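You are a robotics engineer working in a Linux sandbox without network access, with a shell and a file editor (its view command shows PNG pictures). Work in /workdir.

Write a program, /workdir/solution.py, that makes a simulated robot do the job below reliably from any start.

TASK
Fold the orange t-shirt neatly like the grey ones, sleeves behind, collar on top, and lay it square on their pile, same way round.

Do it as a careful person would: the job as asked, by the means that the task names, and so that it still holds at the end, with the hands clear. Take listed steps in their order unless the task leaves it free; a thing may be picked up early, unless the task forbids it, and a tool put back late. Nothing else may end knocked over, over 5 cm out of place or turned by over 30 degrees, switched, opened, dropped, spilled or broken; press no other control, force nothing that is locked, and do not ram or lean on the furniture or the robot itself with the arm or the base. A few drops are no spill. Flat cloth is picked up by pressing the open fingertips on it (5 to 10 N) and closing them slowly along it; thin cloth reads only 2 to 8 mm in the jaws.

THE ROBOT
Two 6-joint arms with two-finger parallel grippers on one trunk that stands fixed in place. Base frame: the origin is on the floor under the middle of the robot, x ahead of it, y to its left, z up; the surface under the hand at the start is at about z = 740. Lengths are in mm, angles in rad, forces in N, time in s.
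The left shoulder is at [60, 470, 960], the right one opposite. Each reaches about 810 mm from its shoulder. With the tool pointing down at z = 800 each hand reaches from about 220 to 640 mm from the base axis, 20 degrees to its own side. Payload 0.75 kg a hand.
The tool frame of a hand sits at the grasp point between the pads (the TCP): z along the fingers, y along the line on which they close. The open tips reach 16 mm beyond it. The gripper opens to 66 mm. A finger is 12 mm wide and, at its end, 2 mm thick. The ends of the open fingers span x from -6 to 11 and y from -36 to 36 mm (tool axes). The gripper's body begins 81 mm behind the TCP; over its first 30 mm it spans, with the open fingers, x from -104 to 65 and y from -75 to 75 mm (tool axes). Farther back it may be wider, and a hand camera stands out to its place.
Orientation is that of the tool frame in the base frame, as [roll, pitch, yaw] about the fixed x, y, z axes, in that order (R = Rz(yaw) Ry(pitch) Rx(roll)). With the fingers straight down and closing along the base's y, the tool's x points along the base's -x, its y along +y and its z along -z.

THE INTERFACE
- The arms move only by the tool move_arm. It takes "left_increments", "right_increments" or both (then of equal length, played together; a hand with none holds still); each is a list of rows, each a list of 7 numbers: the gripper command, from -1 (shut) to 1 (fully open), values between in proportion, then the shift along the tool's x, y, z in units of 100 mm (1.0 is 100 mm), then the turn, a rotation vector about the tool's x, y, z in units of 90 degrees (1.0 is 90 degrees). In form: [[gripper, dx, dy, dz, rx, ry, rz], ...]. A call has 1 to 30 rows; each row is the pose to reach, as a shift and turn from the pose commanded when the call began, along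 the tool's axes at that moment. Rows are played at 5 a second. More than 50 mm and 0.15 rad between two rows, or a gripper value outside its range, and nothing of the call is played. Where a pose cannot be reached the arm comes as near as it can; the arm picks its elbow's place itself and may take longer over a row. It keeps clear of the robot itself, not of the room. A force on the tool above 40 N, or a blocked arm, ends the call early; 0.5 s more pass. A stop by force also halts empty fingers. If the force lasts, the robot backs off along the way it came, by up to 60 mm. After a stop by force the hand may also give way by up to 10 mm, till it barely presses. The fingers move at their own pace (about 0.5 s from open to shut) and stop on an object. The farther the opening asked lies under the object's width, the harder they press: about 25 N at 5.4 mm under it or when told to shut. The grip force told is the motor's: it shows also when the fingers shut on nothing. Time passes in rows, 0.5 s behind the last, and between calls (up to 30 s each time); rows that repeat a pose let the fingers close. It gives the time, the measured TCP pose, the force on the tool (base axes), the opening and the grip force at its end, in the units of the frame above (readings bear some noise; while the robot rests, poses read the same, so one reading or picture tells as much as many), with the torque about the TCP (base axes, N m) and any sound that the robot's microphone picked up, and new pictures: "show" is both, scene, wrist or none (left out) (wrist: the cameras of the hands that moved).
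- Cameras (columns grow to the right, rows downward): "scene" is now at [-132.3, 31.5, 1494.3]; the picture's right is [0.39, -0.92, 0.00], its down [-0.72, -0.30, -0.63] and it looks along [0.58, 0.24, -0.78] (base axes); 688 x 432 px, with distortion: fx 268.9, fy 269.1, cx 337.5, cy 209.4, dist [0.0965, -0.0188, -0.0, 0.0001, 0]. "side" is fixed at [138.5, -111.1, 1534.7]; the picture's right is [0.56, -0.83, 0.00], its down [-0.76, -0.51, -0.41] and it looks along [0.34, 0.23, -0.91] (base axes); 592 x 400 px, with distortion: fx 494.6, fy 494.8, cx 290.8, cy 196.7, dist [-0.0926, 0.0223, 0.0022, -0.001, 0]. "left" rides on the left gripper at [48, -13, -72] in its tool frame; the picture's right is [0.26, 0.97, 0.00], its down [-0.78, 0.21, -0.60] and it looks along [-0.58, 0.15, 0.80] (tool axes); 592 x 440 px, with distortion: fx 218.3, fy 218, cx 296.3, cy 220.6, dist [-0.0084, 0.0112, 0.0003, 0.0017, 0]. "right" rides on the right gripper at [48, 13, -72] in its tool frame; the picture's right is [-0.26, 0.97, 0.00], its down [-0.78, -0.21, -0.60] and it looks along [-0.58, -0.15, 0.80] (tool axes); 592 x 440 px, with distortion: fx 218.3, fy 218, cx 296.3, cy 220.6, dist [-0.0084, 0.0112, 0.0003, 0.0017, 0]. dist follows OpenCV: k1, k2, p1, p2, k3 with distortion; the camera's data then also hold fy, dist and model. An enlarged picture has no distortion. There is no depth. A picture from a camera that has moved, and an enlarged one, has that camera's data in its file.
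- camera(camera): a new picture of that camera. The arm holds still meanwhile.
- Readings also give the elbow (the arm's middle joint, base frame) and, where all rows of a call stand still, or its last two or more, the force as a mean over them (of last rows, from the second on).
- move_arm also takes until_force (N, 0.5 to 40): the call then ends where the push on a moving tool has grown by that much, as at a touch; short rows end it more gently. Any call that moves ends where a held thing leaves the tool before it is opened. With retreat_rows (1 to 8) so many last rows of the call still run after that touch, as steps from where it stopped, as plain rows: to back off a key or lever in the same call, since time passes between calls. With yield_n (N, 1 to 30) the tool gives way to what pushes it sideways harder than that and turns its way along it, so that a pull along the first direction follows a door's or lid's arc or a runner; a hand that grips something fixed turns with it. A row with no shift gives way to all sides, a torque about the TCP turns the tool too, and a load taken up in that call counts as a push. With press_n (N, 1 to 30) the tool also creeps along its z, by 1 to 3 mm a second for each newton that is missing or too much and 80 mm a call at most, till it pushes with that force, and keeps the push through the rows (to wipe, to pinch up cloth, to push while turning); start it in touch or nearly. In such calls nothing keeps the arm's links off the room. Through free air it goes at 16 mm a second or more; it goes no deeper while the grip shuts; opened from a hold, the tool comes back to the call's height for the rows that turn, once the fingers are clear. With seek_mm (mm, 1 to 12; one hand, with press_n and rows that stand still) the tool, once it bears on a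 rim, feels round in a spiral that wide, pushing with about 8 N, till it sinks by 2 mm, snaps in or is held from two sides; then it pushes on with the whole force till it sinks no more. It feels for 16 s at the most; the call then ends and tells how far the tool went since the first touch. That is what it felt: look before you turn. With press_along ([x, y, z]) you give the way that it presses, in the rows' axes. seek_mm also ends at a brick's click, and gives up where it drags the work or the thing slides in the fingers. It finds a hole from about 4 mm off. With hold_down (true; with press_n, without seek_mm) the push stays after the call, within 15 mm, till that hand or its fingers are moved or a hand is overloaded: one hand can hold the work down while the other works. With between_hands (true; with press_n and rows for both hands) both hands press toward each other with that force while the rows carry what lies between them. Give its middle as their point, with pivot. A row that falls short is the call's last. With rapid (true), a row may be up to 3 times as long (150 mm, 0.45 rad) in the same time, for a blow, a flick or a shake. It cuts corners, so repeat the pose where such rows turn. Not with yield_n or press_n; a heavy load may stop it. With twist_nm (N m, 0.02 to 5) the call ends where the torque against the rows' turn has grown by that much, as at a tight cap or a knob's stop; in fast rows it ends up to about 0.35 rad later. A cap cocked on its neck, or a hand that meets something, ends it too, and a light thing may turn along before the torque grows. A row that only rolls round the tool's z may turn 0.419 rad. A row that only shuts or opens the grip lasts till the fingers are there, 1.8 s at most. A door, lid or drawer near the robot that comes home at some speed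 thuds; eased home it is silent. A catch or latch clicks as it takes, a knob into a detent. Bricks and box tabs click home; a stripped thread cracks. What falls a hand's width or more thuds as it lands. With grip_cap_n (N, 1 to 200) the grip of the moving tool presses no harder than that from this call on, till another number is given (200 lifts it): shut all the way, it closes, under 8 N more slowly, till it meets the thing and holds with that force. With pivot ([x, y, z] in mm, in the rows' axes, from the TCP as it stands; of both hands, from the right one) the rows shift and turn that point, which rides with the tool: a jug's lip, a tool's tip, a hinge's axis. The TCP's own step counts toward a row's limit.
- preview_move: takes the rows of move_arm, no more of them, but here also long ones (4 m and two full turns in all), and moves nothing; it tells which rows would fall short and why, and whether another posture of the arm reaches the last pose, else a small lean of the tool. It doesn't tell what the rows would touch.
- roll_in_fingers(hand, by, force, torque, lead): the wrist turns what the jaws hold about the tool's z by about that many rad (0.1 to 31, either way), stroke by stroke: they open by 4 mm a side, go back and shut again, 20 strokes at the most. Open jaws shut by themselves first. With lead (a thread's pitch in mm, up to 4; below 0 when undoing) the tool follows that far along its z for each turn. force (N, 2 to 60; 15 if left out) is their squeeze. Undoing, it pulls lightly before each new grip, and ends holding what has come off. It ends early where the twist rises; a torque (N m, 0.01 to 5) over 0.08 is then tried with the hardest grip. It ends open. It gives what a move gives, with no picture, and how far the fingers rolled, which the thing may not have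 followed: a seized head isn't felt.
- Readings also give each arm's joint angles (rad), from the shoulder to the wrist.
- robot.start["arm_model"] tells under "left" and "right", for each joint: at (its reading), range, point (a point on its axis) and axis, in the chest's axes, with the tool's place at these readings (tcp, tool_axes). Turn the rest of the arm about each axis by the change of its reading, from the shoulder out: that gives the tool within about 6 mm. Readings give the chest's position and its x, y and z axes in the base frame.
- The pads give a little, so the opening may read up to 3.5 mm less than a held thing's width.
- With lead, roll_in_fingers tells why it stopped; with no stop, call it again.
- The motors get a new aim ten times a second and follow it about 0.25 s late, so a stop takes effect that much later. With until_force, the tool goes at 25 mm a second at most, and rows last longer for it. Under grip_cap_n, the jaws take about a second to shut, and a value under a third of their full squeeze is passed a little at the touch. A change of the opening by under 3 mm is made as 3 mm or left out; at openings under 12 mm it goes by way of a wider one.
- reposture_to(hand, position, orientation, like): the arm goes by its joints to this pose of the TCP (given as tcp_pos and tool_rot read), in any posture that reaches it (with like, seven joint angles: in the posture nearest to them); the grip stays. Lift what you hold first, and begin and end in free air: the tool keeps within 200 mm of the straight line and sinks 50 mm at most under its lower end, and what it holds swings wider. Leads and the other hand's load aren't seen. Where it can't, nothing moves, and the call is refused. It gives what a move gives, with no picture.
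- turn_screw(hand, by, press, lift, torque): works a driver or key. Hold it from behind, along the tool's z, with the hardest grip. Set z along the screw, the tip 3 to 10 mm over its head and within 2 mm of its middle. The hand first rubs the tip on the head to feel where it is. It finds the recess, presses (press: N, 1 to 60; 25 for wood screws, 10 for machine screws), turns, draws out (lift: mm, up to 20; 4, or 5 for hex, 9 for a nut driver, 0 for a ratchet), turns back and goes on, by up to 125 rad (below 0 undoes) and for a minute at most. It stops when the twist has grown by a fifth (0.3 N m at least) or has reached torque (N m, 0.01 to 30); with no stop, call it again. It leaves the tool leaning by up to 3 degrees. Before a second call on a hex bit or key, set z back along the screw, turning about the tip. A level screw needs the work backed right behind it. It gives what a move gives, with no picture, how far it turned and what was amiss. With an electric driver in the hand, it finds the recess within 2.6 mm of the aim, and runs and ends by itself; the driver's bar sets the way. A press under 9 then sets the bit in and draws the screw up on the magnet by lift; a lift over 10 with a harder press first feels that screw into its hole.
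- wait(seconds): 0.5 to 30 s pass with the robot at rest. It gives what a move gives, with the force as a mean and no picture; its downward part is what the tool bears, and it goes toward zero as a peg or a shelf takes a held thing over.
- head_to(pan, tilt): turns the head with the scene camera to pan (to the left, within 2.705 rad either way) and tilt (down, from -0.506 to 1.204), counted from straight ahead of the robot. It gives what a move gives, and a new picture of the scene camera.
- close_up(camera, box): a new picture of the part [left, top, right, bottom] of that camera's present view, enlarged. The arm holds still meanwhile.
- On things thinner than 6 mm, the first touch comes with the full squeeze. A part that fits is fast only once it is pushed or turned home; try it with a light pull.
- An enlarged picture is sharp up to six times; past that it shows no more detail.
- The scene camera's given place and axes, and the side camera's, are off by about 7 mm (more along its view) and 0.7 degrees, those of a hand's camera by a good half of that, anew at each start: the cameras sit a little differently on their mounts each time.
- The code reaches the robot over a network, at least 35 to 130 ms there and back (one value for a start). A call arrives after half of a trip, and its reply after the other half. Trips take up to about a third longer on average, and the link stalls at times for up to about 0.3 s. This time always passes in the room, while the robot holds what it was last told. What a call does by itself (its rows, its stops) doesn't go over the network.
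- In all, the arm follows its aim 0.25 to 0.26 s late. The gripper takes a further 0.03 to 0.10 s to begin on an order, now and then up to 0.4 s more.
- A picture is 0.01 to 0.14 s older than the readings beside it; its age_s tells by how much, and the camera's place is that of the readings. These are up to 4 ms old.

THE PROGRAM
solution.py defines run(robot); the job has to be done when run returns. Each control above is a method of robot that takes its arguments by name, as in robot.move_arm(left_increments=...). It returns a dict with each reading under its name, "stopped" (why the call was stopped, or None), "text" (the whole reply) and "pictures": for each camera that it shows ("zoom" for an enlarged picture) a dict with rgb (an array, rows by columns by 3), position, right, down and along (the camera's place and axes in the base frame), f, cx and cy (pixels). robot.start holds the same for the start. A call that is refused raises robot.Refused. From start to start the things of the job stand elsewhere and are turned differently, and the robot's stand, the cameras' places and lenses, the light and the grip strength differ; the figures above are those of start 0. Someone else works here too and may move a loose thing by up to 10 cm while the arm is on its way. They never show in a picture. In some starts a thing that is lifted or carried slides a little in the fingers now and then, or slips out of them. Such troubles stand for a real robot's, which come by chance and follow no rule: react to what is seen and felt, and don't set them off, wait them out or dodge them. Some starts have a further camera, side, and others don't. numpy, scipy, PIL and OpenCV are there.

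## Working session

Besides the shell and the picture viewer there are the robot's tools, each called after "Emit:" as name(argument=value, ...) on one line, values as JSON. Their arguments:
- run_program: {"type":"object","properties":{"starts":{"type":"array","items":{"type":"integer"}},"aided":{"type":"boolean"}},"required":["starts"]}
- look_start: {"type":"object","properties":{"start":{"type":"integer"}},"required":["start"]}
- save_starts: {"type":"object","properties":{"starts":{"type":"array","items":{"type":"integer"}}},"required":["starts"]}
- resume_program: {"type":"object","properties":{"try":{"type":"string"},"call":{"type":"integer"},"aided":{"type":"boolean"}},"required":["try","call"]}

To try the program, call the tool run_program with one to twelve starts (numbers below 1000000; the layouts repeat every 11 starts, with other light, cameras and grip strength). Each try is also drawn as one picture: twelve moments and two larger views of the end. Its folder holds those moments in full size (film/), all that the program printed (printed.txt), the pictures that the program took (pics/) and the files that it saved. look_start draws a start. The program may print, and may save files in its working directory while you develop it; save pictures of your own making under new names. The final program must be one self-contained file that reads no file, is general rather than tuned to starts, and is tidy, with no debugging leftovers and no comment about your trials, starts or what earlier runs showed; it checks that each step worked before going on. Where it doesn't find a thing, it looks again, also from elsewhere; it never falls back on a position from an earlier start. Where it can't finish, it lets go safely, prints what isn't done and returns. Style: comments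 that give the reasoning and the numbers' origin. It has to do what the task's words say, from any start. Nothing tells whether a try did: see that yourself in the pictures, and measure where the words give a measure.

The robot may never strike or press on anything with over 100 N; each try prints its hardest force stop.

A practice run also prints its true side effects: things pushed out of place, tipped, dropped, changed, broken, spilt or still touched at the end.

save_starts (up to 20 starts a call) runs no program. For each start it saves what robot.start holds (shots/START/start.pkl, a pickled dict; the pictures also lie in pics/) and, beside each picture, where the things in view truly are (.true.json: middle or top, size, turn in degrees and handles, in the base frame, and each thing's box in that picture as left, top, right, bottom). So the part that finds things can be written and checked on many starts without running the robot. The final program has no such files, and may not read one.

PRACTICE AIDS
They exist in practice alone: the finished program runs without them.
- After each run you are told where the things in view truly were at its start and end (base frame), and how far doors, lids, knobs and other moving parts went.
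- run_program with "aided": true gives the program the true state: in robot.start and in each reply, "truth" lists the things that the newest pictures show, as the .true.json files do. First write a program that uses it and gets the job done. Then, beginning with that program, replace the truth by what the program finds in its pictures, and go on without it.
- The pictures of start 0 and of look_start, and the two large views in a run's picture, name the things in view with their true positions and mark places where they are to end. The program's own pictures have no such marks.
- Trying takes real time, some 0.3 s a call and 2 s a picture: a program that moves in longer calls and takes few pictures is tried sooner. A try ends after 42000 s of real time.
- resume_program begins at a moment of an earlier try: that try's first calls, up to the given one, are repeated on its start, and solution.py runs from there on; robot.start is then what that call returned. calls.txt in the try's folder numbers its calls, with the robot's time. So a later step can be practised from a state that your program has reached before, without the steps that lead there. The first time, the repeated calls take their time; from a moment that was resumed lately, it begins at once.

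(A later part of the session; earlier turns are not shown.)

View /workdir/tmp/d.png

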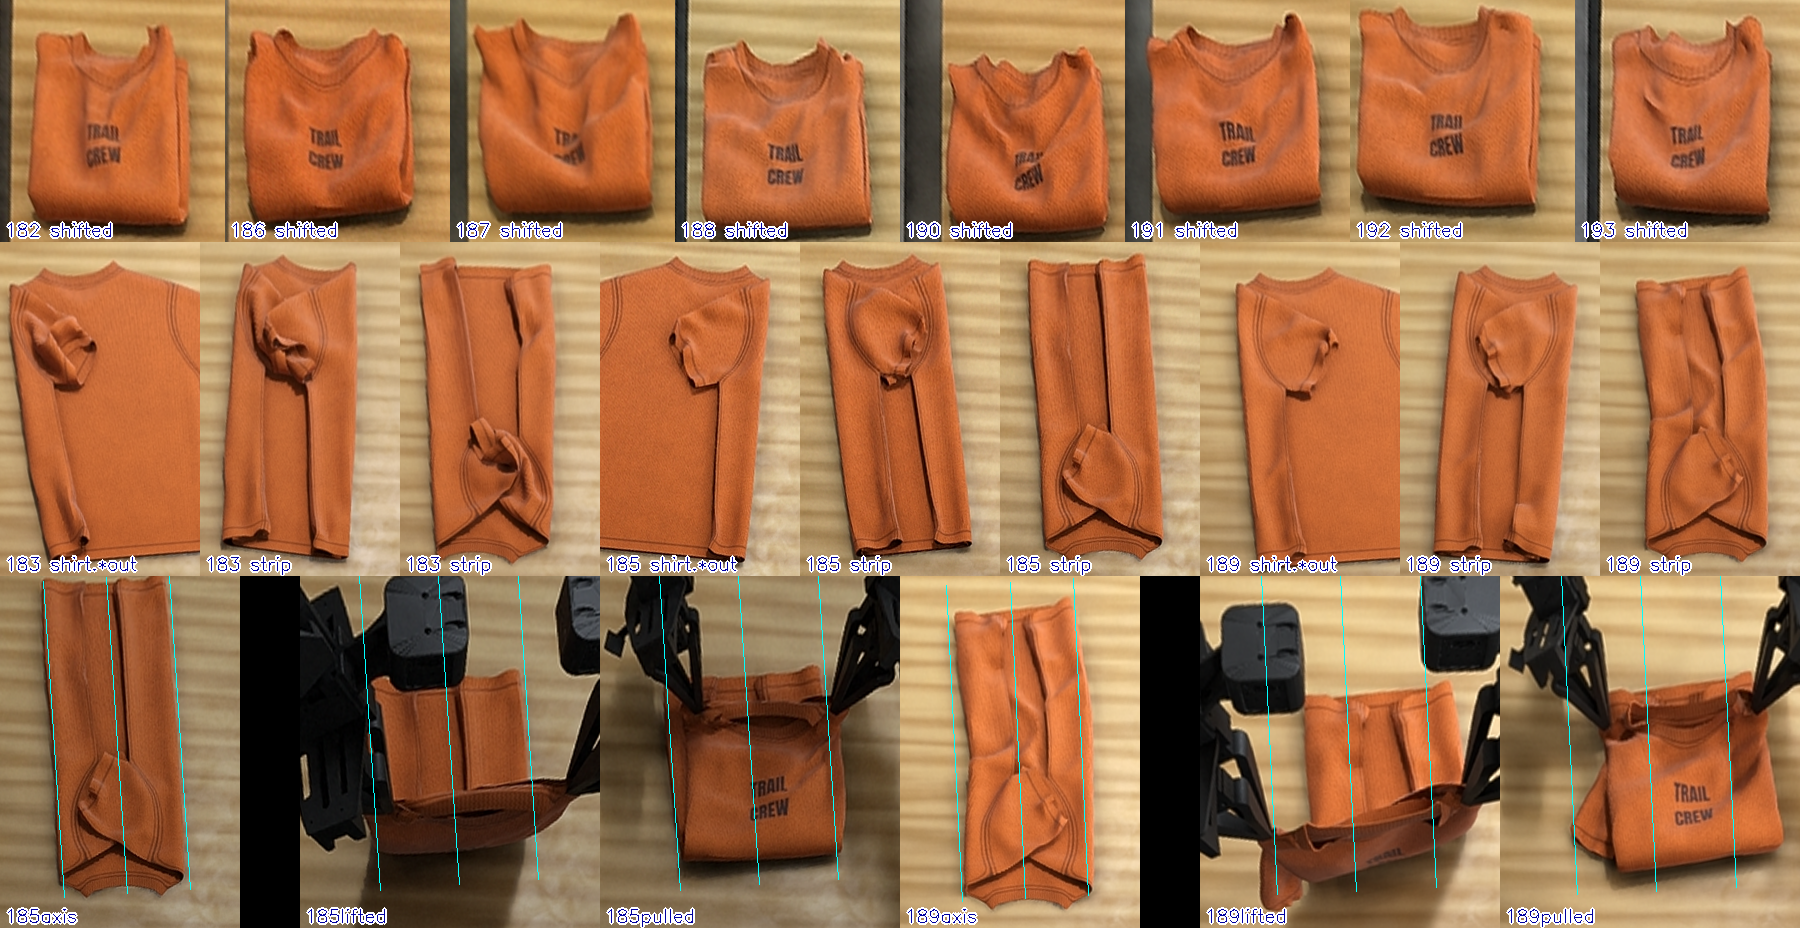

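```bash
cd /workdir; wc v6.py; sed -n 1,420p v6.py
```

```text
  796  4533 38990 v6.py
import re
from collections import namedtuple

import cv2
import numpy as np
from scipy.ndimage import gaussian_filter1d
from scipy.spatial import cKDTree
from scipy.spatial.transform import Rotation as Rot

np.set_printoptions(precision=1, suppress=True, linewidth=200)  #DBG
_log = open('log.txt', 'w')  #DBG
V = {}  #DBG
def note(*a):  #DBG
    _log.write(' '.join(str(x) for x in a) + '\n'); _log.flush()  #DBG

SIDE = {'left': 1, 'right': -1}
SHOULDER = {'left': np.array([60., 470, 960]), 'right': np.array([60., -470, 960])}
TABLE = 741.
TIP = np.array([2.5, 0, 16.])
DOWN = Rot.from_euler('xyz', [np.pi, 0, np.pi])
PILE_LENGTH, PILE_WIDTH, PILE_HEIGHT = 229., 189., 42.
HALF_PATTERN = [(0, 166.5), (259, 166.5), (245, 203), (337, 260), (346, 253), (409, 138),
                (438, 66), (451, 54), (438, 30), (433, 0)]
LENGTH = 451.


class GiveUp(Exception):
    pass


class Interrupted(Exception):
    pass


def unit(heading):
    return np.array([np.cos(np.radians(heading)), np.sin(np.radians(heading)), 0.])


def up(z):
    return np.array([0., 0., z])


def flat(v):
    return np.array([v[0], v[1], 0.])


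class Frame:
    def __init__(self, origin, heading):
        self.origin, self.heading = np.array([origin[0], origin[1], TABLE]), heading
        self.u, self.v = unit(heading), unit(heading + 90)

    def __call__(self, u, v, z=0.):
        return self.origin + self.u * u + self.v * v + up(z)

    def local(self, points):
        d = np.asarray(points)[..., :2] - self.origin[:2]
        return np.stack([d @ self.u[:2], d @ self.v[:2]], -1)

    def __repr__(s): return f'F({s.origin[0]:.0f},{s.origin[1]:.0f},{s.heading:.1f})'  #DBG


def spin(degrees):
    return Rot.from_euler('z', degrees, degrees=True)


def tilted(turn, degrees, toward):
    return Rot.from_rotvec(unit(toward - 90) * np.radians(degrees)) * turn


def pointing(yaw, tilt=0., toward=0.):
    return tilted(spin(yaw) * DOWN, tilt, toward)


def blend(a, b, share):
    return Rot.from_rotvec((b * a.inv()).as_rotvec() * np.clip(share, 0, 1)) * a


def bearing(hand, point):
    d = np.asarray(point)[:2] - SHOULDER[hand][:2]
    return np.degrees(np.arctan2(d[1], d[0]))


def in_reach(hand, points, turn, toward=None, limit=586):
    points = np.atleast_2d(points)
    toward = bearing(hand, points[-1]) if toward is None else toward
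    for degrees in range(62):
        leaning = tilted(turn, degrees, toward)
        if np.linalg.norm(points - leaning.apply([0, 0, 216.]) - SHOULDER[hand], axis=1).max() <= limit:
            break
    if degrees > 50: note('STEEP', hand, degrees, points[-1])  #DBG
    return leaning


def lowest(turn, opening):
    return max(-turn.apply([x, y, 0])[2] for x in (-8.5, 8.5) for y in (-opening / 2, opening / 2))


# ---------------------------------------------------------------- seeing
AREA = (60, 900, -520, 740)


def project(pic, points):
    d = np.asarray(points, float) - np.asarray(pic['position'])
    depth = np.maximum(d @ np.asarray(pic['along']), 1e-3)
    x, y = (np.clip(d @ np.asarray(pic[axis]) / depth, -2, 2) for axis in ('right', 'down'))
    if pic.get('dist') is not None:
        k1, k2, p1, p2, k3 = pic['dist']
        r2 = x * x + y * y
        k = 1 + k1 * r2 + k2 * r2 ** 2 + k3 * r2 ** 3
        x, y = (x * k + 2 * p1 * x * y + p2 * (r2 + 2 * x * x),
                y * k + p1 * (r2 + 2 * y * y) + 2 * p2 * x * y)
    return np.stack([pic['f'] * x + pic['cx'], pic.get('fy', pic['f']) * y + pic['cy']], -1)


def top_view(pic, height, area=AREA):
    x, y = np.meshgrid(np.arange(*area[:2]), np.arange(*area[2:]), indexing='ij')
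    at = project(pic, np.stack([x, y, np.full(x.shape, TABLE + height)], -1)).astype(np.float32)
    view = cv2.remap(np.asarray(pic['rgb'], np.float32), at[..., 0], at[..., 1], cv2.INTER_LINEAR)
    return cv2.GaussianBlur(view, (0, 0), 1.0)


def square(n):
    return np.ones((n, n), np.uint8)


def redness(view):
    return (view[..., 0] - view[..., 1]) / np.maximum(view[..., 0], 10)


def is_grey(view):
    warmth = (view[..., 0] - view[..., 2]) / np.maximum(view[..., 0], 10)
    table = warmth[340:740, 300:700]
    return warmth < 0.55 * np.percentile(table[table > 0.2], 20) if (table > 0.2).any() else warmth < 0.2


def pattern_points():
    corners = np.array(HALF_PATTERN + [(u, -v) for u, v in HALF_PATTERN[-2::-1]], float)
    points, normals = [], []
    for a, b in zip(corners, np.roll(corners, -1, 0)):
        length = np.linalg.norm(b - a)
        n = int(length)
        points.append(a + (b - a) * (np.arange(n)[:, None] + 0.5) / n)
        normals.append(np.tile([(b - a)[1] / length, -(b - a)[0] / length], (n, 1)))
    return np.vstack(points), np.vstack(normals)


PATTERN, NORMALS = pattern_points()
PATTERN_TREE = cKDTree(PATTERN)


def fit_pattern(outline, frame, side=0, with_scale=False):
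    scale = 1.
    for step in range(50):
        at = frame.local(outline) / scale
        at = at[at[:, 1] * side > -60]
        gap, nearest = PATTERN_TREE.query(at)
        n = NORMALS[nearest]
        weight = 1 / (1 + (gap / max(3, 40 * 0.85 ** step)) ** 2)
        columns = [n[:, 0], n[:, 1], at[:, 0] * n[:, 1] - at[:, 1] * n[:, 0]]
        if with_scale and step > 15:
            columns.append((at * n).sum(1))
        change = np.linalg.lstsq(np.stack(columns, 1) * weight[:, None],
                                 ((at - PATTERN[nearest]) * n).sum(1) * weight, rcond=None)[0]
        frame = Frame(frame(*change[:2]), frame.heading + np.degrees(change[2]))
        scale *= 1 + change[3:].sum()
    return frame, scale, (gap < 6).mean()


def spans(points, axis, stations):
    cuts = [points[abs(points[:, 1 - axis] - station) < 3, axis] for station in stations]
    return np.array([(cut.min(), cut.max()) for cut in cuts if len(cut)]).reshape(-1, 2)


Box = namedtuple('Box', 'frame length width')
Box.__repr__ = lambda b: f'{b.frame} {b.length:.0f}x{b.width:.0f}'  #DBG


def fit_box(outline, heading):
    def sharpness(angle):
        at = Frame((0, 0), angle).local(outline)
        counts = [np.bincount((along - along.min()).astype(int)).astype(float) for along in at.T]
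        return sum((gaussian_filter1d(np.pad(count, 12), 3) ** 2).sum() for count in counts)

    frame = Frame(outline.mean(0), max(heading + np.arange(-45, 45, 0.5), key=sharpness))
    at = frame.local(outline)
    near, far = np.percentile(at[:, 0], [3, 97])
    right, left = np.median(spans(at, 1, np.linspace(near, far, 20)[2:-4]), axis=0)
    return Box(Frame(frame((near + far) / 2, (left + right) / 2), frame.heading), far - near, left - right)


def fit_pile(pic):
    grey = is_grey(top_view(pic, 20)).astype(np.float32) * 2 - 1
    length, width, rim = int(PILE_LENGTH), int(PILE_WIDTH), 30
    template = np.full((length + rim, width + rim), -3., np.float32)
    template[:length, rim:] = 1
    score = cv2.matchTemplate(grey, template, cv2.TM_CCORR) / np.abs(template).sum()
    i, j = np.unravel_index(np.argmax(score), score.shape)
    far, right = i + length, j + rim
    if score[i, j] < 0.72 or far + 35 > grey.shape[0] or right < 35:
        return None
    ys, xs = np.arange(right + 25, right + 165), np.arange(far - 170, far - 45)
    far_edge = far - 55 + is_grey(top_view(pic, 36))[far - 55:far + 35, ys].sum(0)
    right_edge = right + 40 - is_grey(top_view(pic, 6))[xs, right - 35:right + 40].sum(1)
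    corner = np.array(AREA[::2])
    frame = Frame(corner + [far_edge.mean(), ys.mean()], -np.degrees(np.polyfit(ys, far_edge, 1)[0]))
    across = frame.local(corner + [xs.mean(), right_edge.mean()])[1]
    return Frame(frame(13 - PILE_LENGTH / 2, across + 79), frame.heading)


class Eyes:
    def __init__(self, robot):
        self.robot = robot
        self.along = np.zeros(3)
        self.aside = np.zeros(3)
        self.sightings = []
        self.orange = 0.36
        self.whole = robot.head_to(pan=0.2, tilt=0.95)['pictures']['scene']

    def is_orange(self, view):
        orange = (redness(view) > self.orange) & (view[..., 0] > 35)
        return cv2.morphologyEx(orange.astype(np.uint8), cv2.MORPH_OPEN, square(3))

    def learn_colours(self):
        red = redness(self.view)
        shirt = np.median(red[self.mask > 0])
        table = np.median(red[(cv2.dilate(self.mask, square(121)) > self.mask) & ~is_grey(self.view)])
        self.orange = table + 0.56 * (shirt - table)
        note('colours', table, shirt, self.orange)  #DBG

    def picture(self):
        at = project(self.whole, [(x, y, TABLE) for x in (170, 800) for y in (-380, 620)])
        low = np.maximum(at.min(0), 0)
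        high = np.minimum(at.max(0), self.whole['rgb'].shape[1::-1])
        r = self.robot.close_up(camera='scene', box=[int(a) for a in (*low, *high)])
        note('ZOOM')  #DBG
        for t in r.get('truth', []): note('TRUTH', t['name'][:11], {k: v for k, v in t.items() if k in ('centre', 'corners', 'top_z', 'yaw', 'neck', 'own_corners')})  #DBG
        return r['pictures']['zoom']

    def corrected(self, pic):
        return dict(pic, position=np.array(pic['position']) + self.along + self.aside)

    def adjust(self):
        if self.sightings:
            self.aside = np.median(self.sightings, axis=0)

    def find(self, pic, height):
        self.raw, self.height = pic, height
        self.pic = self.corrected(pic)
        self.view = top_view(self.pic, height)
        orange = self.is_orange(self.view)
        contours = cv2.findContours(orange, cv2.RETR_EXTERNAL, cv2.CHAIN_APPROX_NONE)[0]
        if not contours:
            raise GiveUp('the orange shirt is not to be seen')
        contour = max(contours, key=cv2.contourArea)
        self.mask = cv2.drawContours(np.zeros_like(orange), [contour], -1, 1, -1)
        self.outline = contour[:, 0, ::-1] + np.array(AREA[::2], float)
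        return self.outline

    def has_moved(self, pile=None):
        view = top_view(self.corrected(self.picture()), self.height)
        was_bare = ~is_grey(self.view) & (self.is_orange(self.view) == 0)
        bare = ~is_grey(view) & (self.is_orange(view) == 0) & (view[..., 0] > 0.5 * np.median(self.view[was_bare][:, 0]))
        was_covered = self.mask.copy()
        if pile:
            corners = [pile(u * 90, v * 80)[:2] - AREA[::2] for u, v in ((1, 1), (1, -1), (-1, -1), (-1, 1))]
            cv2.fillConvexPoly(was_covered, np.int32(corners)[:, ::-1].copy(), 1)
        was_covered = cv2.erode(was_covered, square(13)) > 0
        was_bare = cv2.erode(was_bare.astype(np.uint8), square(13)) > 0
        changed = (bare & was_covered) | ((self.is_orange(view) > 0) & was_bare)
        n = cv2.morphologyEx(changed.astype(np.uint8), cv2.MORPH_OPEN, square(5)).sum()
        note('   changed', n)  #DBG
        return n > 1200

    def offset(self, hand, point, height, otherwise):
        pic = self.robot.camera(camera=hand)['pictures'][hand]
        radius, search = 60, 32
        x, y = np.round(point[:2]).astype(int)
        view = top_view(pic, height, (x - radius, x + radius, y - radius, y + radius))
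        red, green, blue = view.transpose(2, 0, 1)
        hue = (green - blue) / np.maximum(red - blue, 8)
        usable = (red > 0.42 * np.percentile(red, 92)) & (red - blue > 0.15 * red)
        usable = cv2.erode(usable.astype(np.uint8), square(3)) > 0
        if usable.sum() < 1500:
            return otherwise
        low, high = np.percentile(hue[usable], [6, 94])
        if high - low < 0.15:
            return otherwise
        seen = np.where(hue < low + 0.45 * min(high - low, 0.36), 1, -1).astype(np.float32) * usable
        i, j, n = x - AREA[0], y - AREA[2], radius + search
        expected = np.pad(self.mask, n)[i:i + 2 * n, j:j + 2 * n].astype(np.float32) * 2 - 1
        score = cv2.matchTemplate(expected, seen, cv2.TM_CCORR)
        steps = np.arange(-search, search + 1)
        a, b = np.unravel_index(np.argmax(score - 6 * np.hypot(steps[:, None], steps)), score.shape)
        d = np.array([-steps[a], -steps[b], 0.])
        note('   offset', hand, d, round(0.5 + 0.5 * score[a, b] / usable.sum(), 3), usable.sum())  #DBG
        return d if score[a, b] > 0.7 * usable.sum() else otherwise


# ---------------------------------------------------------------- moving
Way = namedtuple('Way', 'point turn opening rows', defaults=(None, None, None, 1))
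PARKED = {'left': Way(np.array([330., 540, 1000]), DOWN, 66), 'right': Way(np.array([330., -440, 1000]), DOWN, 66)}


class Arms:
    def __init__(self, robot):
        self.robot, self.last = robot, robot.start
        self.aim = {hand: Way(*self.measured(hand), 66) for hand in SIDE}

    def measured(self, hand):
        turn = Rot.from_euler('xyz', self.last[hand + '_tool_rot'])
        return np.array(self.last[hand + '_tcp_pos'], float) + turn.apply(TIP), turn

    def push(self, hand):
        return (self.last.get(hand + '_mean force') or self.last[hand + '_wrist_force'])[2]

    def holds(self, hand):
        return self.last[hand + '_width'] > 0.4

    def rows(self, ways, step):
        rows = {hand: [self.aim[hand]] for hand in ways}
        for stage in zip(*ways.values()):
            legs, count = {}, max(way.rows for way in stage)
            for hand, way in zip(ways, stage):
                a = rows[hand][-1]
                b = Way(*(old if new is None else new for old, new in zip(a, way)))
                b = b._replace(turn=in_reach(hand, b.point, b.turn, limit=590))
                legs[hand] = a, b
                travel = np.linalg.norm(b.point - a.point)
                count = max(count, int(np.ceil(travel / step)), int(np.ceil((b.turn * a.turn.inv()).magnitude() / 0.14)))
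            for hand, (a, b) in legs.items():
                rows[hand] += [Way(a.point + (b.point - a.point) * share, blend(a.turn, b.turn, share),
                                   a.opening + (b.opening - a.opening) * share)
                               for share in np.arange(1, count + 1) / count]
        return {hand: poses[1:] for hand, poses in rows.items()}

    def move(self, ways, step=45, tag=''):
        rows = self.rows(ways, step)
        for _ in range(12):
            done = self.play({hand: poses[:30] for hand, poses in rows.items()}, tag)
            rows = self.rows({hand: poses[done:] for hand, poses in rows.items()}, 45)
            if not any(rows.values()):
                return
        raise Interrupted('an arm cannot follow its path')

    def play(self, rows, tag=''):
        increments = {}
        for hand, poses in rows.items():
            start = self.aim[hand]
            back, tcp = start.turn.inv(), start.point - start.turn.apply(TIP)
            increments[hand + '_increments'] = [
                [float(np.clip(pose.opening / 33 - 1, -1, 1)),
                 *(back.apply(pose.point - pose.turn.apply(TIP) - tcp) / 100).tolist(),
                 *((back * pose.turn).as_rotvec() / (np.pi / 2)).tolist()] for pose in poses]
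        self.last = self.robot.move_arm(**increments)
        L = self.last  #DBG
        for h in rows: p, R = self.measured(h); note(f"{tag:8s} t={L['t']:.1f} {h[0]} p={p} e={p-rows[h][-1].point} tilt={np.degrees(np.arccos(min(1,-R.apply([0,0,1])[2]))):.0f} F={np.array(L.get(h+'_mean force') or L[h+'_wrist_force'])} w={L[h+'_width']} ff={L[h+'_finger_force']}")  #DBG
        short = {hand: re.search(hand + r' hand out of reach.*?row (\d+)', self.last['text']) for hand in rows}
        if any(short.values()) or self.last['stopped']: note('CUT', L['stopped'], [l for l in L['text'].split('\n') if not l.startswith(('left_', 'right_', 'chest', 'head', 't:')) and 'joints allow' not in l][:6])  #DBG
        if self.last['stopped'] and not any(short.values()):
            for hand in SIDE:
                self.aim[hand] = Way(*self.measured(hand), rows[hand][0].opening if hand in rows else self.aim[hand].opening)
            raise Interrupted(self.last['stopped'])
        done = min([len(poses)] + [int(match[1]) for match in short.values() if match])
        for hand, poses in rows.items():
            self.aim[hand] = Way(*self.measured(hand), poses[done - 1].opening) if short[hand] else poses[done - 1]
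        return done

    def at(self, hand):
        return self.aim[hand].point

    def rise(self, hands):
        self.move({hand: [Way(self.at(hand) + up(35), rows=2),
                          Way(self.at(hand) + up(100) - 40 * unit(bearing(hand, self.at(hand))))] for hand in hands}, tag='rise')

    def park(self):
        away = {hand: [way] for hand, way in PARKED.items() if np.linalg.norm(self.at(hand) - way.point) > 30}
        if away:
            self.move(away, tag='park')

    def trim(self, hands, force, rounds=4):
        for _ in range(rounds):
            deeper = {hand: np.clip((force - self.push(hand)) / 1.4, -4, 5)
                      for hand in hands if abs(force - self.push(hand)) > 2.5}
            if not deeper:
                return
            self.move({hand: [Way(self.at(hand) - up(d)), Way(rows=2)] for hand, d in deeper.items()}, tag='trim')

    def press(self, points, force):
        self.move({hand: [Way(point + up(7)), Way(point, rows=2), Way(rows=2)] for hand, point in points.items()}, tag='press')
        self.trim(points, force)

    def release(self, sweeps, opening=22, lift=1):
        ways = {}
        for hand, legs in sweeps.items():
            point, back = self.at(hand) + up(lift), self.aim[hand].turn.apply([0, 0, -1.])
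            ways[hand] = [Way(point, None, opening, 2)]
            for leg in legs:
                point = point + leg
                ways[hand].append(Way(point, rows=2))
            ways[hand] += [Way(), Way(point + up(35) + 20 * back, rows=2), Way(point + up(90) + 70 * back)]
        self.move(ways, tag='release')

    def let_go(self):
        busy = [hand for hand in SIDE if self.at(hand)[2] < PARKED[hand].point[2] - 30]
        if busy:
            self.move({hand: [Way(self.at(hand) + up(6), None, max(30, self.aim[hand].opening), 3)] for hand in busy}, tag='letgo')
            self.rise(busy)


# ---------------------------------------------------------------- the job
Spot = namedtuple('Spot', 'point turn opening')
Grip = namedtuple('Grip', 'edge out turn depth')


class Job:
    def __init__(self, robot):
        self.arms, self.eyes = Arms(robot), Eyes(robot)
        self.pile = None
        self.alarmed = False
```

```bash
cd /workdir; sed -n 420,800p v6.py
```

```text
    def look(self, height=3):
        self.arms.park()
        self.eyes.adjust()
        note('aside', self.eyes.aside)  #DBG
        return self.eyes.find(self.eyes.picture(), height)

    def debug(self, name, cams=()):  #DBG
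        self.eyes.picture(); note(name)  #DBG
        for c in cams:  #DBG
            try: self.eyes.robot.camera(camera=c)  #DBG
            except self.eyes.robot.Refused: pass  #DBG

    def until(self, aim, is_done, act, tries=3):
        for attempt in range(tries + 1):
            if is_done():
                return
            if attempt == tries:
                raise GiveUp(f'could not {aim}')
            try:
                act()
            except Interrupted as reason:
                print(f'While trying to {aim}: {reason}.')
                note('INTERRUPTED', aim, reason)  #DBG
                self.arms.let_go()

    def land(self, spots, force, thick=0, by_sight=True, check=True, only=None):
        arms, eyes = self.arms, self.eyes
        drop = {hand: lowest(spot.turn, spot.opening) for hand, spot in spots.items()}
        arms.move({hand: [Way(spot.point + up(thick + 70 + drop[hand]), spot.turn, spot.opening),
                          Way(spot.point + up(thick + 18 + drop[hand]), rows=3)] for hand, spot in spots.items()}, tag='above')
        self.alarmed = check and not self.alarmed and eyes.has_moved(self.pile)
        if self.alarmed:
            raise Interrupted('something was moved while the hands were on their way')
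        offsets = {hand: np.zeros(3) for hand in spots}

        def sight(hand, height):
            offset = eyes.offset(hand, spots[hand].point, height, offsets[hand])
            offsets[hand] = offset if only is None else only * (only @ offset)

        level = {}
        for hand, spot in spots.items():
            if by_sight:
                sight(hand, 2 + thick / 3)
            level[hand] = arms.at(hand) + 0.6 * (arms.at(hand) - arms.measured(hand)[0]) + offsets[hand]
        far = {hand: point for hand, point in level.items() if np.linalg.norm(flat(point - arms.at(hand))) > 6}
        if far:
            arms.move({hand: [Way(arms.at(hand) + up(30)), Way(point + up(40), rows=2), Way(point, rows=2)] for hand, point in far.items()}, tag='level')
        arms.press({hand: point - up(22 + 0.7 * thick) for hand, point in level.items()}, force)
        if not by_sight:
            return offsets

        def miss(hand):
            tips = arms.measured(hand)[0]
            sight(hand, tips[2] - TABLE - drop[hand] + 3)
            note('   miss', hand, flat(spots[hand].point + offsets[hand] - tips))  #DBG
            return flat(spots[hand].point + offsets[hand] - tips)

        misses = {hand: miss(hand) for hand in spots}
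        again = {hand: arms.at(hand) + m for hand, m in misses.items() if np.linalg.norm(m) > 8}
        if again:
            arms.move({hand: [Way(arms.at(hand) + up(45 + thick), rows=2), Way(), Way(point + up(45 + thick)), Way(point + up(20))]
                       for hand, point in again.items()}, tag='hop')
            arms.press(again, force)
            for hand in again:
                miss(hand)
        eyes.sightings += [eyes.aside + offset for offset in offsets.values()]
        return offsets

    def pinch(self, grips, thick=0, only=None):
        arms, held = self.arms, {}
        for attempt in range(3):
            todo = {hand: grip._replace(depth=grip.depth + 6 * attempt) for hand, grip in grips.items() if hand not in held}
            spots, span = {}, {}
            for hand, grip in todo.items():
                span[hand] = np.linalg.norm(flat(grip.turn.apply([0, 0.5, 0])))
                opening = min(66, (grip.depth + 14 + thick / 2) / (2 * span[hand]))
                depth = min(grip.depth, 2 * span[hand] * opening - 11)
                spots[hand] = Spot(grip.edge + grip.out * (opening * span[hand] - depth), grip.turn, opening)
            offsets = self.land(spots, V['fP'] if thick < 10 else V['fY'], thick, check=attempt == 0, only=only)
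            ways, found = {}, {}
            for hand, grip in todo.items():
                wide = spots[hand].opening
                inner = arms.measured(hand)[0] - grip.out * wide * span[hand] - offsets[hand]
                found[hand] = flat(inner) + up(TABLE), offsets[hand]
                shift = -grip.out * (wide * span[hand] + 3) - up(lowest(grip.turn, wide) - lowest(grip.turn, 0) - (V['rise'] if thick > 10 else 0))
                shut = arms.at(hand) + shift
                ways[hand] = [Way(shut - shift * 13 / wide, None, 13, 4), Way(shut, None, 0), Way(shut + up(3), rows=3),
                              Way(shut + up(34 + thick / 2), rows=3), Way()]
            arms.move(ways, tag='pinch')
            held.update({hand: found[hand] for hand in todo if arms.holds(hand)})
            empty = [hand for hand in todo if hand not in held]
            if not empty:
                return held
            note('MISSED', empty)  #DBG
            arms.move({hand: [Way(arms.at(hand) - up(14))] for hand in empty}, tag='back')
            arms.release({hand: [grips[hand].out * 20] for hand in empty}, opening=30)
        raise Interrupted('the cloth does not come up in the fingers')

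    def carry(self, ways, step, tag=''):
        self.arms.move(ways, step, tag)
        if not all(self.arms.holds(hand) for hand in ways):
            raise Interrupted('the cloth slipped out of the fingers')

    # -- step 1
    def find_shirt(self):
        eyes = self.eyes
        self.look()
        eyes.learn_colours()
        outline = eyes.find(eyes.raw, 3)
        guess = Frame((outline[:, 0].max() - LENGTH, (outline[:, 1].min() + outline[:, 1].max()) / 2), 0)
        shirt, scale, fit = fit_pattern(outline, guess, with_scale=True)
        eyes.along = eyes.along + (np.array(eyes.pic['position']) - shirt(230 * scale, 0)) * (1 / scale - 1)
        self.shirt, _, fit = fit_pattern(eyes.find(eyes.raw, 3), shirt)
        note('shirt', self.shirt, scale, fit)  #DBG

    def lies_ready(self):
        self.shirt, _, fit = fit_pattern(self.look(), self.shirt)
        self.first = 1 if self.shirt(170, 0)[1] < 0 else -1
        note('shirt', self.shirt, fit, self.first)  #DBG
        return self.shirt(0, self.first * 166.5)[0] > 274

    def slide(self):
        arms, shirt = self.arms, self.shirt
        travel = shirt.u * max(25, V['xS'] - shirt(0, self.first * 166.5)[0])
        spots = {}
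        for hand, side in SIDE.items():
            for u, v in ((362, 128), (355, 160), (345, 190), (325, 215), (290, 195), (250, 140), (200, 140)):
                start = shirt(u, side * v)
                if np.linalg.norm(flat(start + travel - SHOULDER[hand])) < 705:
                    break
            spots[hand] = Spot(start, in_reach(hand, [start + travel, start], pointing(bearing(hand, start)), limit=578), 50)
        self.land(spots, 6, by_sight=False)
        self.shirt = Frame(shirt.origin + travel, shirt.heading)
        arms.move({hand: [Way(arms.at(hand) + travel + 5 * shirt.u), Way()] for hand in SIDE}, step=12, tag='slide')
        arms.rise(SIDE)

    # -- step 2
    def corner(self, near, out):
        outline = self.eyes.outline
        close = outline[np.linalg.norm(outline - near[:2], axis=1) < 45]
        if not len(close):
            return near
        return near + out * (np.max((close - near[:2]) @ out[:2]) + 2)

    def side_is_folded(self, side):
        outline = self.look()
        if fit_box(outline, self.shirt.heading).width < 235 and np.ptp(self.shirt.local(outline)[:, 1]) < 300:
            return True
        self.shirt, _, fit = fit_pattern(outline, self.shirt, side=-self.first)
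        note('shirt', self.shirt, fit, 'out', (self.shirt.local(outline)[:, 1] * side).max())  #DBG
        return (self.shirt.local(outline)[:, 1] * side).max() < 175

    def fold_side(self, side):
        arms, shirt = self.arms, self.shirt
        cuff, hem = ('left', 'right')[::side]
        corners = {hem: (0, side * 166.5), cuff: (342, side * 257)}
        yaw = {hem: side * 50, cuff: -side * 19}
        grips = {}
        for hand in SIDE:
            heading = shirt.heading + yaw[hand]
            out = unit(heading + side * 90)
            edge = self.corner(shirt(*corners[hand]), out)
            note('   corner', hand, edge - shirt(*corners[hand]))  #DBG
            grips[hand] = Grip(edge, out, in_reach(hand, [edge, edge - 45 * out], pointing(heading), heading, 580), V['dA'] if hand == hem else V['dB'])
        held = self.pinch(grips)
        goal = Frame(np.array([V['xG'], side * V['yG'], 0]) - np.mean([offset for _, offset in held.values()], 0), side * V['aG'])
        drag, arc = {}, {}
        for hand, (point, offset) in held.items():
            u, v = shirt.local(point)
            is_hem = hand == hem
            v_end = 2 * (V['EA'] if is_hem else V['EB'] + 3) - side * v
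            z_end, sweep = (V['zA'], V['swA']) if is_hem else (V['zB'] + V['z2'] * (side != self.first), V['swB'])
            toward = side * 80 if is_hem else None
            start = goal(u, v, 18) + offset
            first = in_reach(hand, start, pointing(goal.heading + yaw[hand]), toward)
            last = in_reach(hand, goal(u, side * (v_end - sweep), z_end) + offset,
                            pointing(goal.heading + yaw[hand], V['tA'] * is_hem, side * 80), toward)
            drag[hand], arc[hand] = [Way(start, first)], []
            radius = (side * v - v_end) / 2
            for k in range(1, 13):
                angle = np.pi * k / 12
                point = goal(u, v - side * radius * (1 - np.cos(angle)), 18 + (z_end - 18) * k / 12 + 0.8 * radius * np.sin(angle))
                arc[hand].append(Way(point + offset, blend(first, last, k / 10)))
        self.shirt = goal
        self.carry(drag, step=18, tag='drag')
        self.carry(arc, step=35, tag='arc')
        inward = -side * goal.v
        arms.release({hem: [inward * V['swA'] / 2] * 2, cuff: [inward * V['swB'], (inward - goal.u) * V['swB2']]})

    # -- step 3
    def is_turned(self):
        self.strip = fit_box(self.look(6), self.shirt.heading)
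        note('strip', self.strip)  #DBG
        collar = self.strip.frame(self.strip.length / 2, 0)
        return abs(abs(self.strip.frame.heading) - 180) < 33 and 255 < collar[0] < 350 and abs(collar[1]) < 100

    def turn_strip(self):
        arms, strip = self.arms, self.strip.frame
        way = -self.first
        goal = Frame((V['xT'], -way * V['yT']), way * V['aT'])
        arm = {hand: V['aC'] if side == way else -V['aH'] for hand, side in SIDE.items()}
        angle = goal.heading - strip.heading
        legs = int(np.ceil(abs(angle) / 30))

        def lying(share):
            late = np.clip(2.5 * share - (1.5 if way < 0 else 0.2), 0, 1) if legs > 2 else share
            return Frame(strip.origin + (goal.origin - strip.origin) * [share, late, 0], strip.heading + angle * share)

        def pose(hand, share):
            frame = lying(share)
            point = frame(arm[hand] + np.sign(arm[hand]) * V['spR'] * min(1, 6 * share), way * (V['vC'] if arm[hand] > 0 else -V['vH']))
            turn = pointing(bearing(hand, strip.origin) + angle * (share - 0.5), 15, bearing(hand, frame.origin))
            return point, in_reach(hand, point - up(8), turn, limit=582)

        self.land({hand: Spot(*pose(hand, 0), 0) for hand in SIDE}, V['fR'], thick=12, by_sight=False)
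        for leg in range(legs):
            ways = {}
            for hand in SIDE:
                point, turn = pose(hand, leg / legs)
                keep = arms.at(hand) - point - up(lowest(turn, 0))
                poses = [pose(hand, (leg + k / 4) / legs) for k in range(1, 5)]
                ways[hand] = [Way(p + keep + up(lowest(t, 0)), t) for p, t in poses] + [Way(rows=2)]
            self.shirt = lying((leg + 1) / legs)
            arms.move(ways, step=22, tag='turn')
            if leg < legs - 1:
                arms.trim(SIDE, V['fR'], rounds=2)
        arms.rise(SIDE)

    # -- step 4
    def is_halved(self):
        self.packet = fit_box(self.look(12), 0)
        note('packet', self.packet)  #DBG
        return self.packet.length < 300

    def fold_over(self):
        arms, eyes = self.arms, self.eyes
        outline = eyes.find(eyes.raw, 6)
        box = fit_box(outline, 0)
        if box.length < LENGTH - 60 or box.width > 240:
            raise GiveUp('the shirt no longer lies as a strip')
        at = box.frame.local(outline)
        ends = [box.length / 2 * way for way in (-1, 1)]
        stations = np.arange(40, 110, 8)
        shoulders, skirt = (np.median(spans(at, 1, end - np.sign(end) * stations), axis=0) for end in ends)
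        slant = np.degrees(np.arctan2(skirt.mean() - shoulders.mean(), box.length - 2 * stations.mean()))
        heading = box.frame.heading + slant
        strip = Frame(box.frame(ends[0] + stations.mean(), shoulders.mean()) - stations.mean() * unit(heading), heading)
        note('axis', strip, round(np.ptp(shoulders)), round(np.ptp(skirt)))  #DBG
        half = np.clip(np.ptp(shoulders) / 2 - V['vF'], 68, 84)
        grips = {}
        for hand, side in SIDE.items():
            edge = strip(12, side * half)
            yaw = heading - side * 90
            turn = tilted(pointing(yaw, V['tO'], yaw), V['tS'], heading)
            grips[hand] = Grip(edge, -strip.u, in_reach(hand, edge, turn, yaw, 580), V['dS'])
        held = self.pinch(grips, thick=8)
        held = {hand: (*strip.local(point), offset) for hand, (point, offset) in held.items()}
        grasp, across = np.mean([(u, v) for u, v, _ in held.values()], 0)
        back = (V['xb'] + 0.6 * half * abs(strip.u[1]) - strip.origin[0]) / strip.u[0]

        def both(*stations):
            ways = {}
            for hand, (u, v, offset) in held.items():
                yaw = strip.heading - SIDE[hand] * 90
                ways[hand] = [Way(strip(along + (u - grasp) * ahead, v + SIDE[hand] * V['spF'] * (1 - ahead / 2) / 1.5, height) + offset,
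                                  tilted(pointing(yaw, V['tO'], yaw), tilt, strip.heading + 180))
                              for along, height, tilt, ahead in stations] + [Way()]
            return ways

        self.carry(both((grasp - 12, 55, -V['tS'], 1), ((grasp + back) / 2 - 10, (55 + V['hF']) / 2, 0, 1), (back, V['hF'], 0, 1)),
                   step=22, tag='lift')
        at = strip.local(eyes.find(eyes.picture(), 6))
        ends = spans(at, 0, range(-40, 41, 10))
        if not len(ends):
            raise Interrupted('the hem is not to be seen')
        hem = np.median(ends[:, 1])
        sides = spans(at, 1, hem - stations)
        free = 1 if strip(hem, 0)[1] < 0 else -1
        aside = np.clip(free * (np.median((free * sides).max(1)) - np.ptp(skirt) / 2), -25, 25)
        note('lifted', strip); note('   hem', round(hem), round(aside), np.median(sides, axis=0), 'grasp', round(grasp), round(across))  #DBG
        pivot, heading = strip(back, 0), strip.heading + np.degrees(np.arctan2(aside, hem - 75 - back))
        strip = Frame(pivot - back * unit(heading), heading)
        stop = hem - grasp + V['ovF']
        self.carry(both((back + 5, V['hD'], 0, 0), (back + 15 + 1.2 * (V['hD'] - V['hP']), V['hP'], 0, 0),
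                        (stop - V['slope'] * (V['hP'] - V['zF']), V['hP'], V['tF'] / 2, -1),
                        (stop, V['zF'], V['tF'], -1)), step=24, tag='peel')
        self.debug('pulled')  #DBG
        arms.release({hand: [strip.u * V['swF'] / 2] * 2 for hand in SIDE}, opening=V['opF'])

    # -- step 5
    def find_pile(self):
        self.pile = fit_pile(self.eyes.pic)
        if self.pile is None:
            raise GiveUp('the pile of grey shirts is not to be seen')

    def is_behind_pile(self):
        self.packet = fit_box(self.look(12), 0)
        self.find_pile()
        u, v = self.pile.local(self.packet.frame.origin)
        note('shifted', self.packet, 'pile', self.pile, round(u), round(v))  #DBG
        return 250 < u < 350 and abs(v) < 40 and abs(self.packet.frame.heading - self.pile.heading) < 25

    def shift(self):
        arms, packet, pile = self.arms, self.packet.frame, self.pile
        u, v = pile.local(packet.origin)
        path = [pile(V['uB'] - 15, -215)] * int(v < -215 and u < 260) + [pile(V['uB'], 0)]
        start = packet(V['uM'], 0)
        yaw = bearing('left', (start + path[0]) / 2)
        turn = in_reach('left', [start] + path, pointing(yaw), yaw, limit=578)
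        self.land({'left': Spot(start, turn, V['opM'])}, V['fM'], thick=16, by_sight=False)
        grasp = packet.local(arms.measured('left')[0])
        for k, point in enumerate(path):
            share = (k + 1) / len(path)
            goal = Frame(point, packet.heading + (pile.heading - packet.heading) * share)(*grasp)
            travel = flat(goal - arms.measured('left')[0])
            arms.move({'left': [Way(arms.at('left') + travel, spin((pile.heading - packet.heading) * share) * turn), Way(rows=2)]}, step=14, tag='shift')
            if share < 1:
                arms.trim(['left'], V['fM'], 2)
        arms.rise(['left'])

    # -- step 6
    def draw_onto(self):
        arms, packet, pile = self.arms, self.packet, self.pile
        frame = packet.frame
        turn = pointing(frame.heading - 90, V['tY'], frame.heading)
        point, offset = self.pinch({'left': Grip(frame(-packet.length / 2, 0), -frame.u, turn, V['dY'])}, thick=18, only=frame.u)['left']
        u, v = frame.local(point)
        note('   pinched at', u + packet.length / 2, v)  #DBG

        def way(along, height, tilt):
            return Way(pile(along, v + V['vY'], PILE_HEIGHT + height) + offset, pointing(pile.heading - 90, tilt, pile.heading))

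        rim, high, low = PILE_LENGTH / 2 - V['rY'], V['hY'], V['zY']
        self.carry({'left': [Way(point + offset - 15 * pile.u + up(55)), way(rim + 45, high, V['tC']), way(rim, high, V['tC'])]}, step=15, tag='Y1')
        self.debug('hang', ['side'])  #DBG
        u += V['ovY']
        self.carry({'left': [way(rim + (u - rim) * np.sin(a), low + (high - low) * np.cos(a) ** V['pY'], V['tC'] + (V['tE'] - V['tC']) * np.sin(a))
                             for a in np.radians([18, 36, 54, 72, 89.9])]}, step=15, tag='Y2')
        self.debug('there', ['side'])  #DBG
        arms.release({'left': [-pile.u * V['swY']]}, opening=V['opY'])

    def put_on_pile(self):
        self.until('bring it behind the pile', self.is_behind_pile, self.shift)
        self.draw_onto()

    def is_on_pile(self):
        if self.pile is None:
            return False
        self.packet = fit_box(self.look(PILE_HEIGHT + 12), 0)
        note('placed', self.packet, self.pile.local(self.packet.frame.origin), self.packet.frame.heading - self.pile.heading)  #DBG
        return np.linalg.norm(self.pile.local(self.packet.frame.origin)) < 100

    def do(self):
        self.find_shirt()
        self.until('slide the shirt within reach', self.lies_ready, self.slide)
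        for side in (self.first, -self.first):
            self.until('fold a side in', lambda: self.side_is_folded(side), lambda: self.fold_side(side))
        self.until('turn the strip round', self.is_turned, self.turn_strip)
        self.until('fold the collar end over', self.is_halved, self.fold_over)
        self.until('lay it on the pile', self.is_on_pile, self.put_on_pile)
        self.debug('end', ['side'])  #DBG
        self.arms.move({'left': [Way(self.pile(-5, 0, 235), pointing(0, 25, 0), 66)]}); self.debug('over', ['left'])  #DBG


DEF = dict(EA=91, EB=96, dA=37, dB=36, zA=24, zB=17, z2=6, swA=14, swB=24, swB2=22, tA=45, fP=8, xS=292, xG=281, yG=48, aG=6, aC=130, aH=110, fR=9, spR=3, xT=500, yT=32, aT=180, vF=19, tO=28, tS=5, dS=42, xb=240, hF=220, hP=80, slope=0.9, ovF=19, short=25, zF=30, tF=20, swF=32, opF=26, uM=0, opM=66, fM=5, uB=290, tY=10, dY=40, fY=7, rise=4, rY=10, hY=62, zY=18, ovY=-19, pY=1, tC=15, tE=-5, swY=28, opY=32, hD=110, vY=5, vH=50, vC=0, pull=10, spF=5)
VARS = {297.8: {}, 306.5: {}, 271.2: {}, 308.3: {}, 325.4: {'spF': 9}, 320.6: {'spF': 9, 'vF': 14}, 292.5: {'spF': 9, 'hY': 70}, 258.6: {'vF': 14, 'hY': 70}, 325.0: {'spF': 0, 'vF': 14}, 294.5: {'spF': 9, 'swF': 22}, 318.1: {'tF': 12, 'swF': 38, 'ovF': 14}, 271.7: {'zF': 26, 'opF': 32}}


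def run(robot):
    V.update(DEF); V.update(VARS.get(robot.start['pictures']['scene']['f'], {})); note(VARS.get(robot.start['pictures']['scene']['f']))
    job = Job(robot)
    try:
        job.do()
    except (GiveUp, Interrupted, robot.Refused) as reason:
        print('Not done:', reason); note('GIVEUP', reason)
        job.arms.let_go(); job.arms.park(); job.debug('end', ['side'])
```

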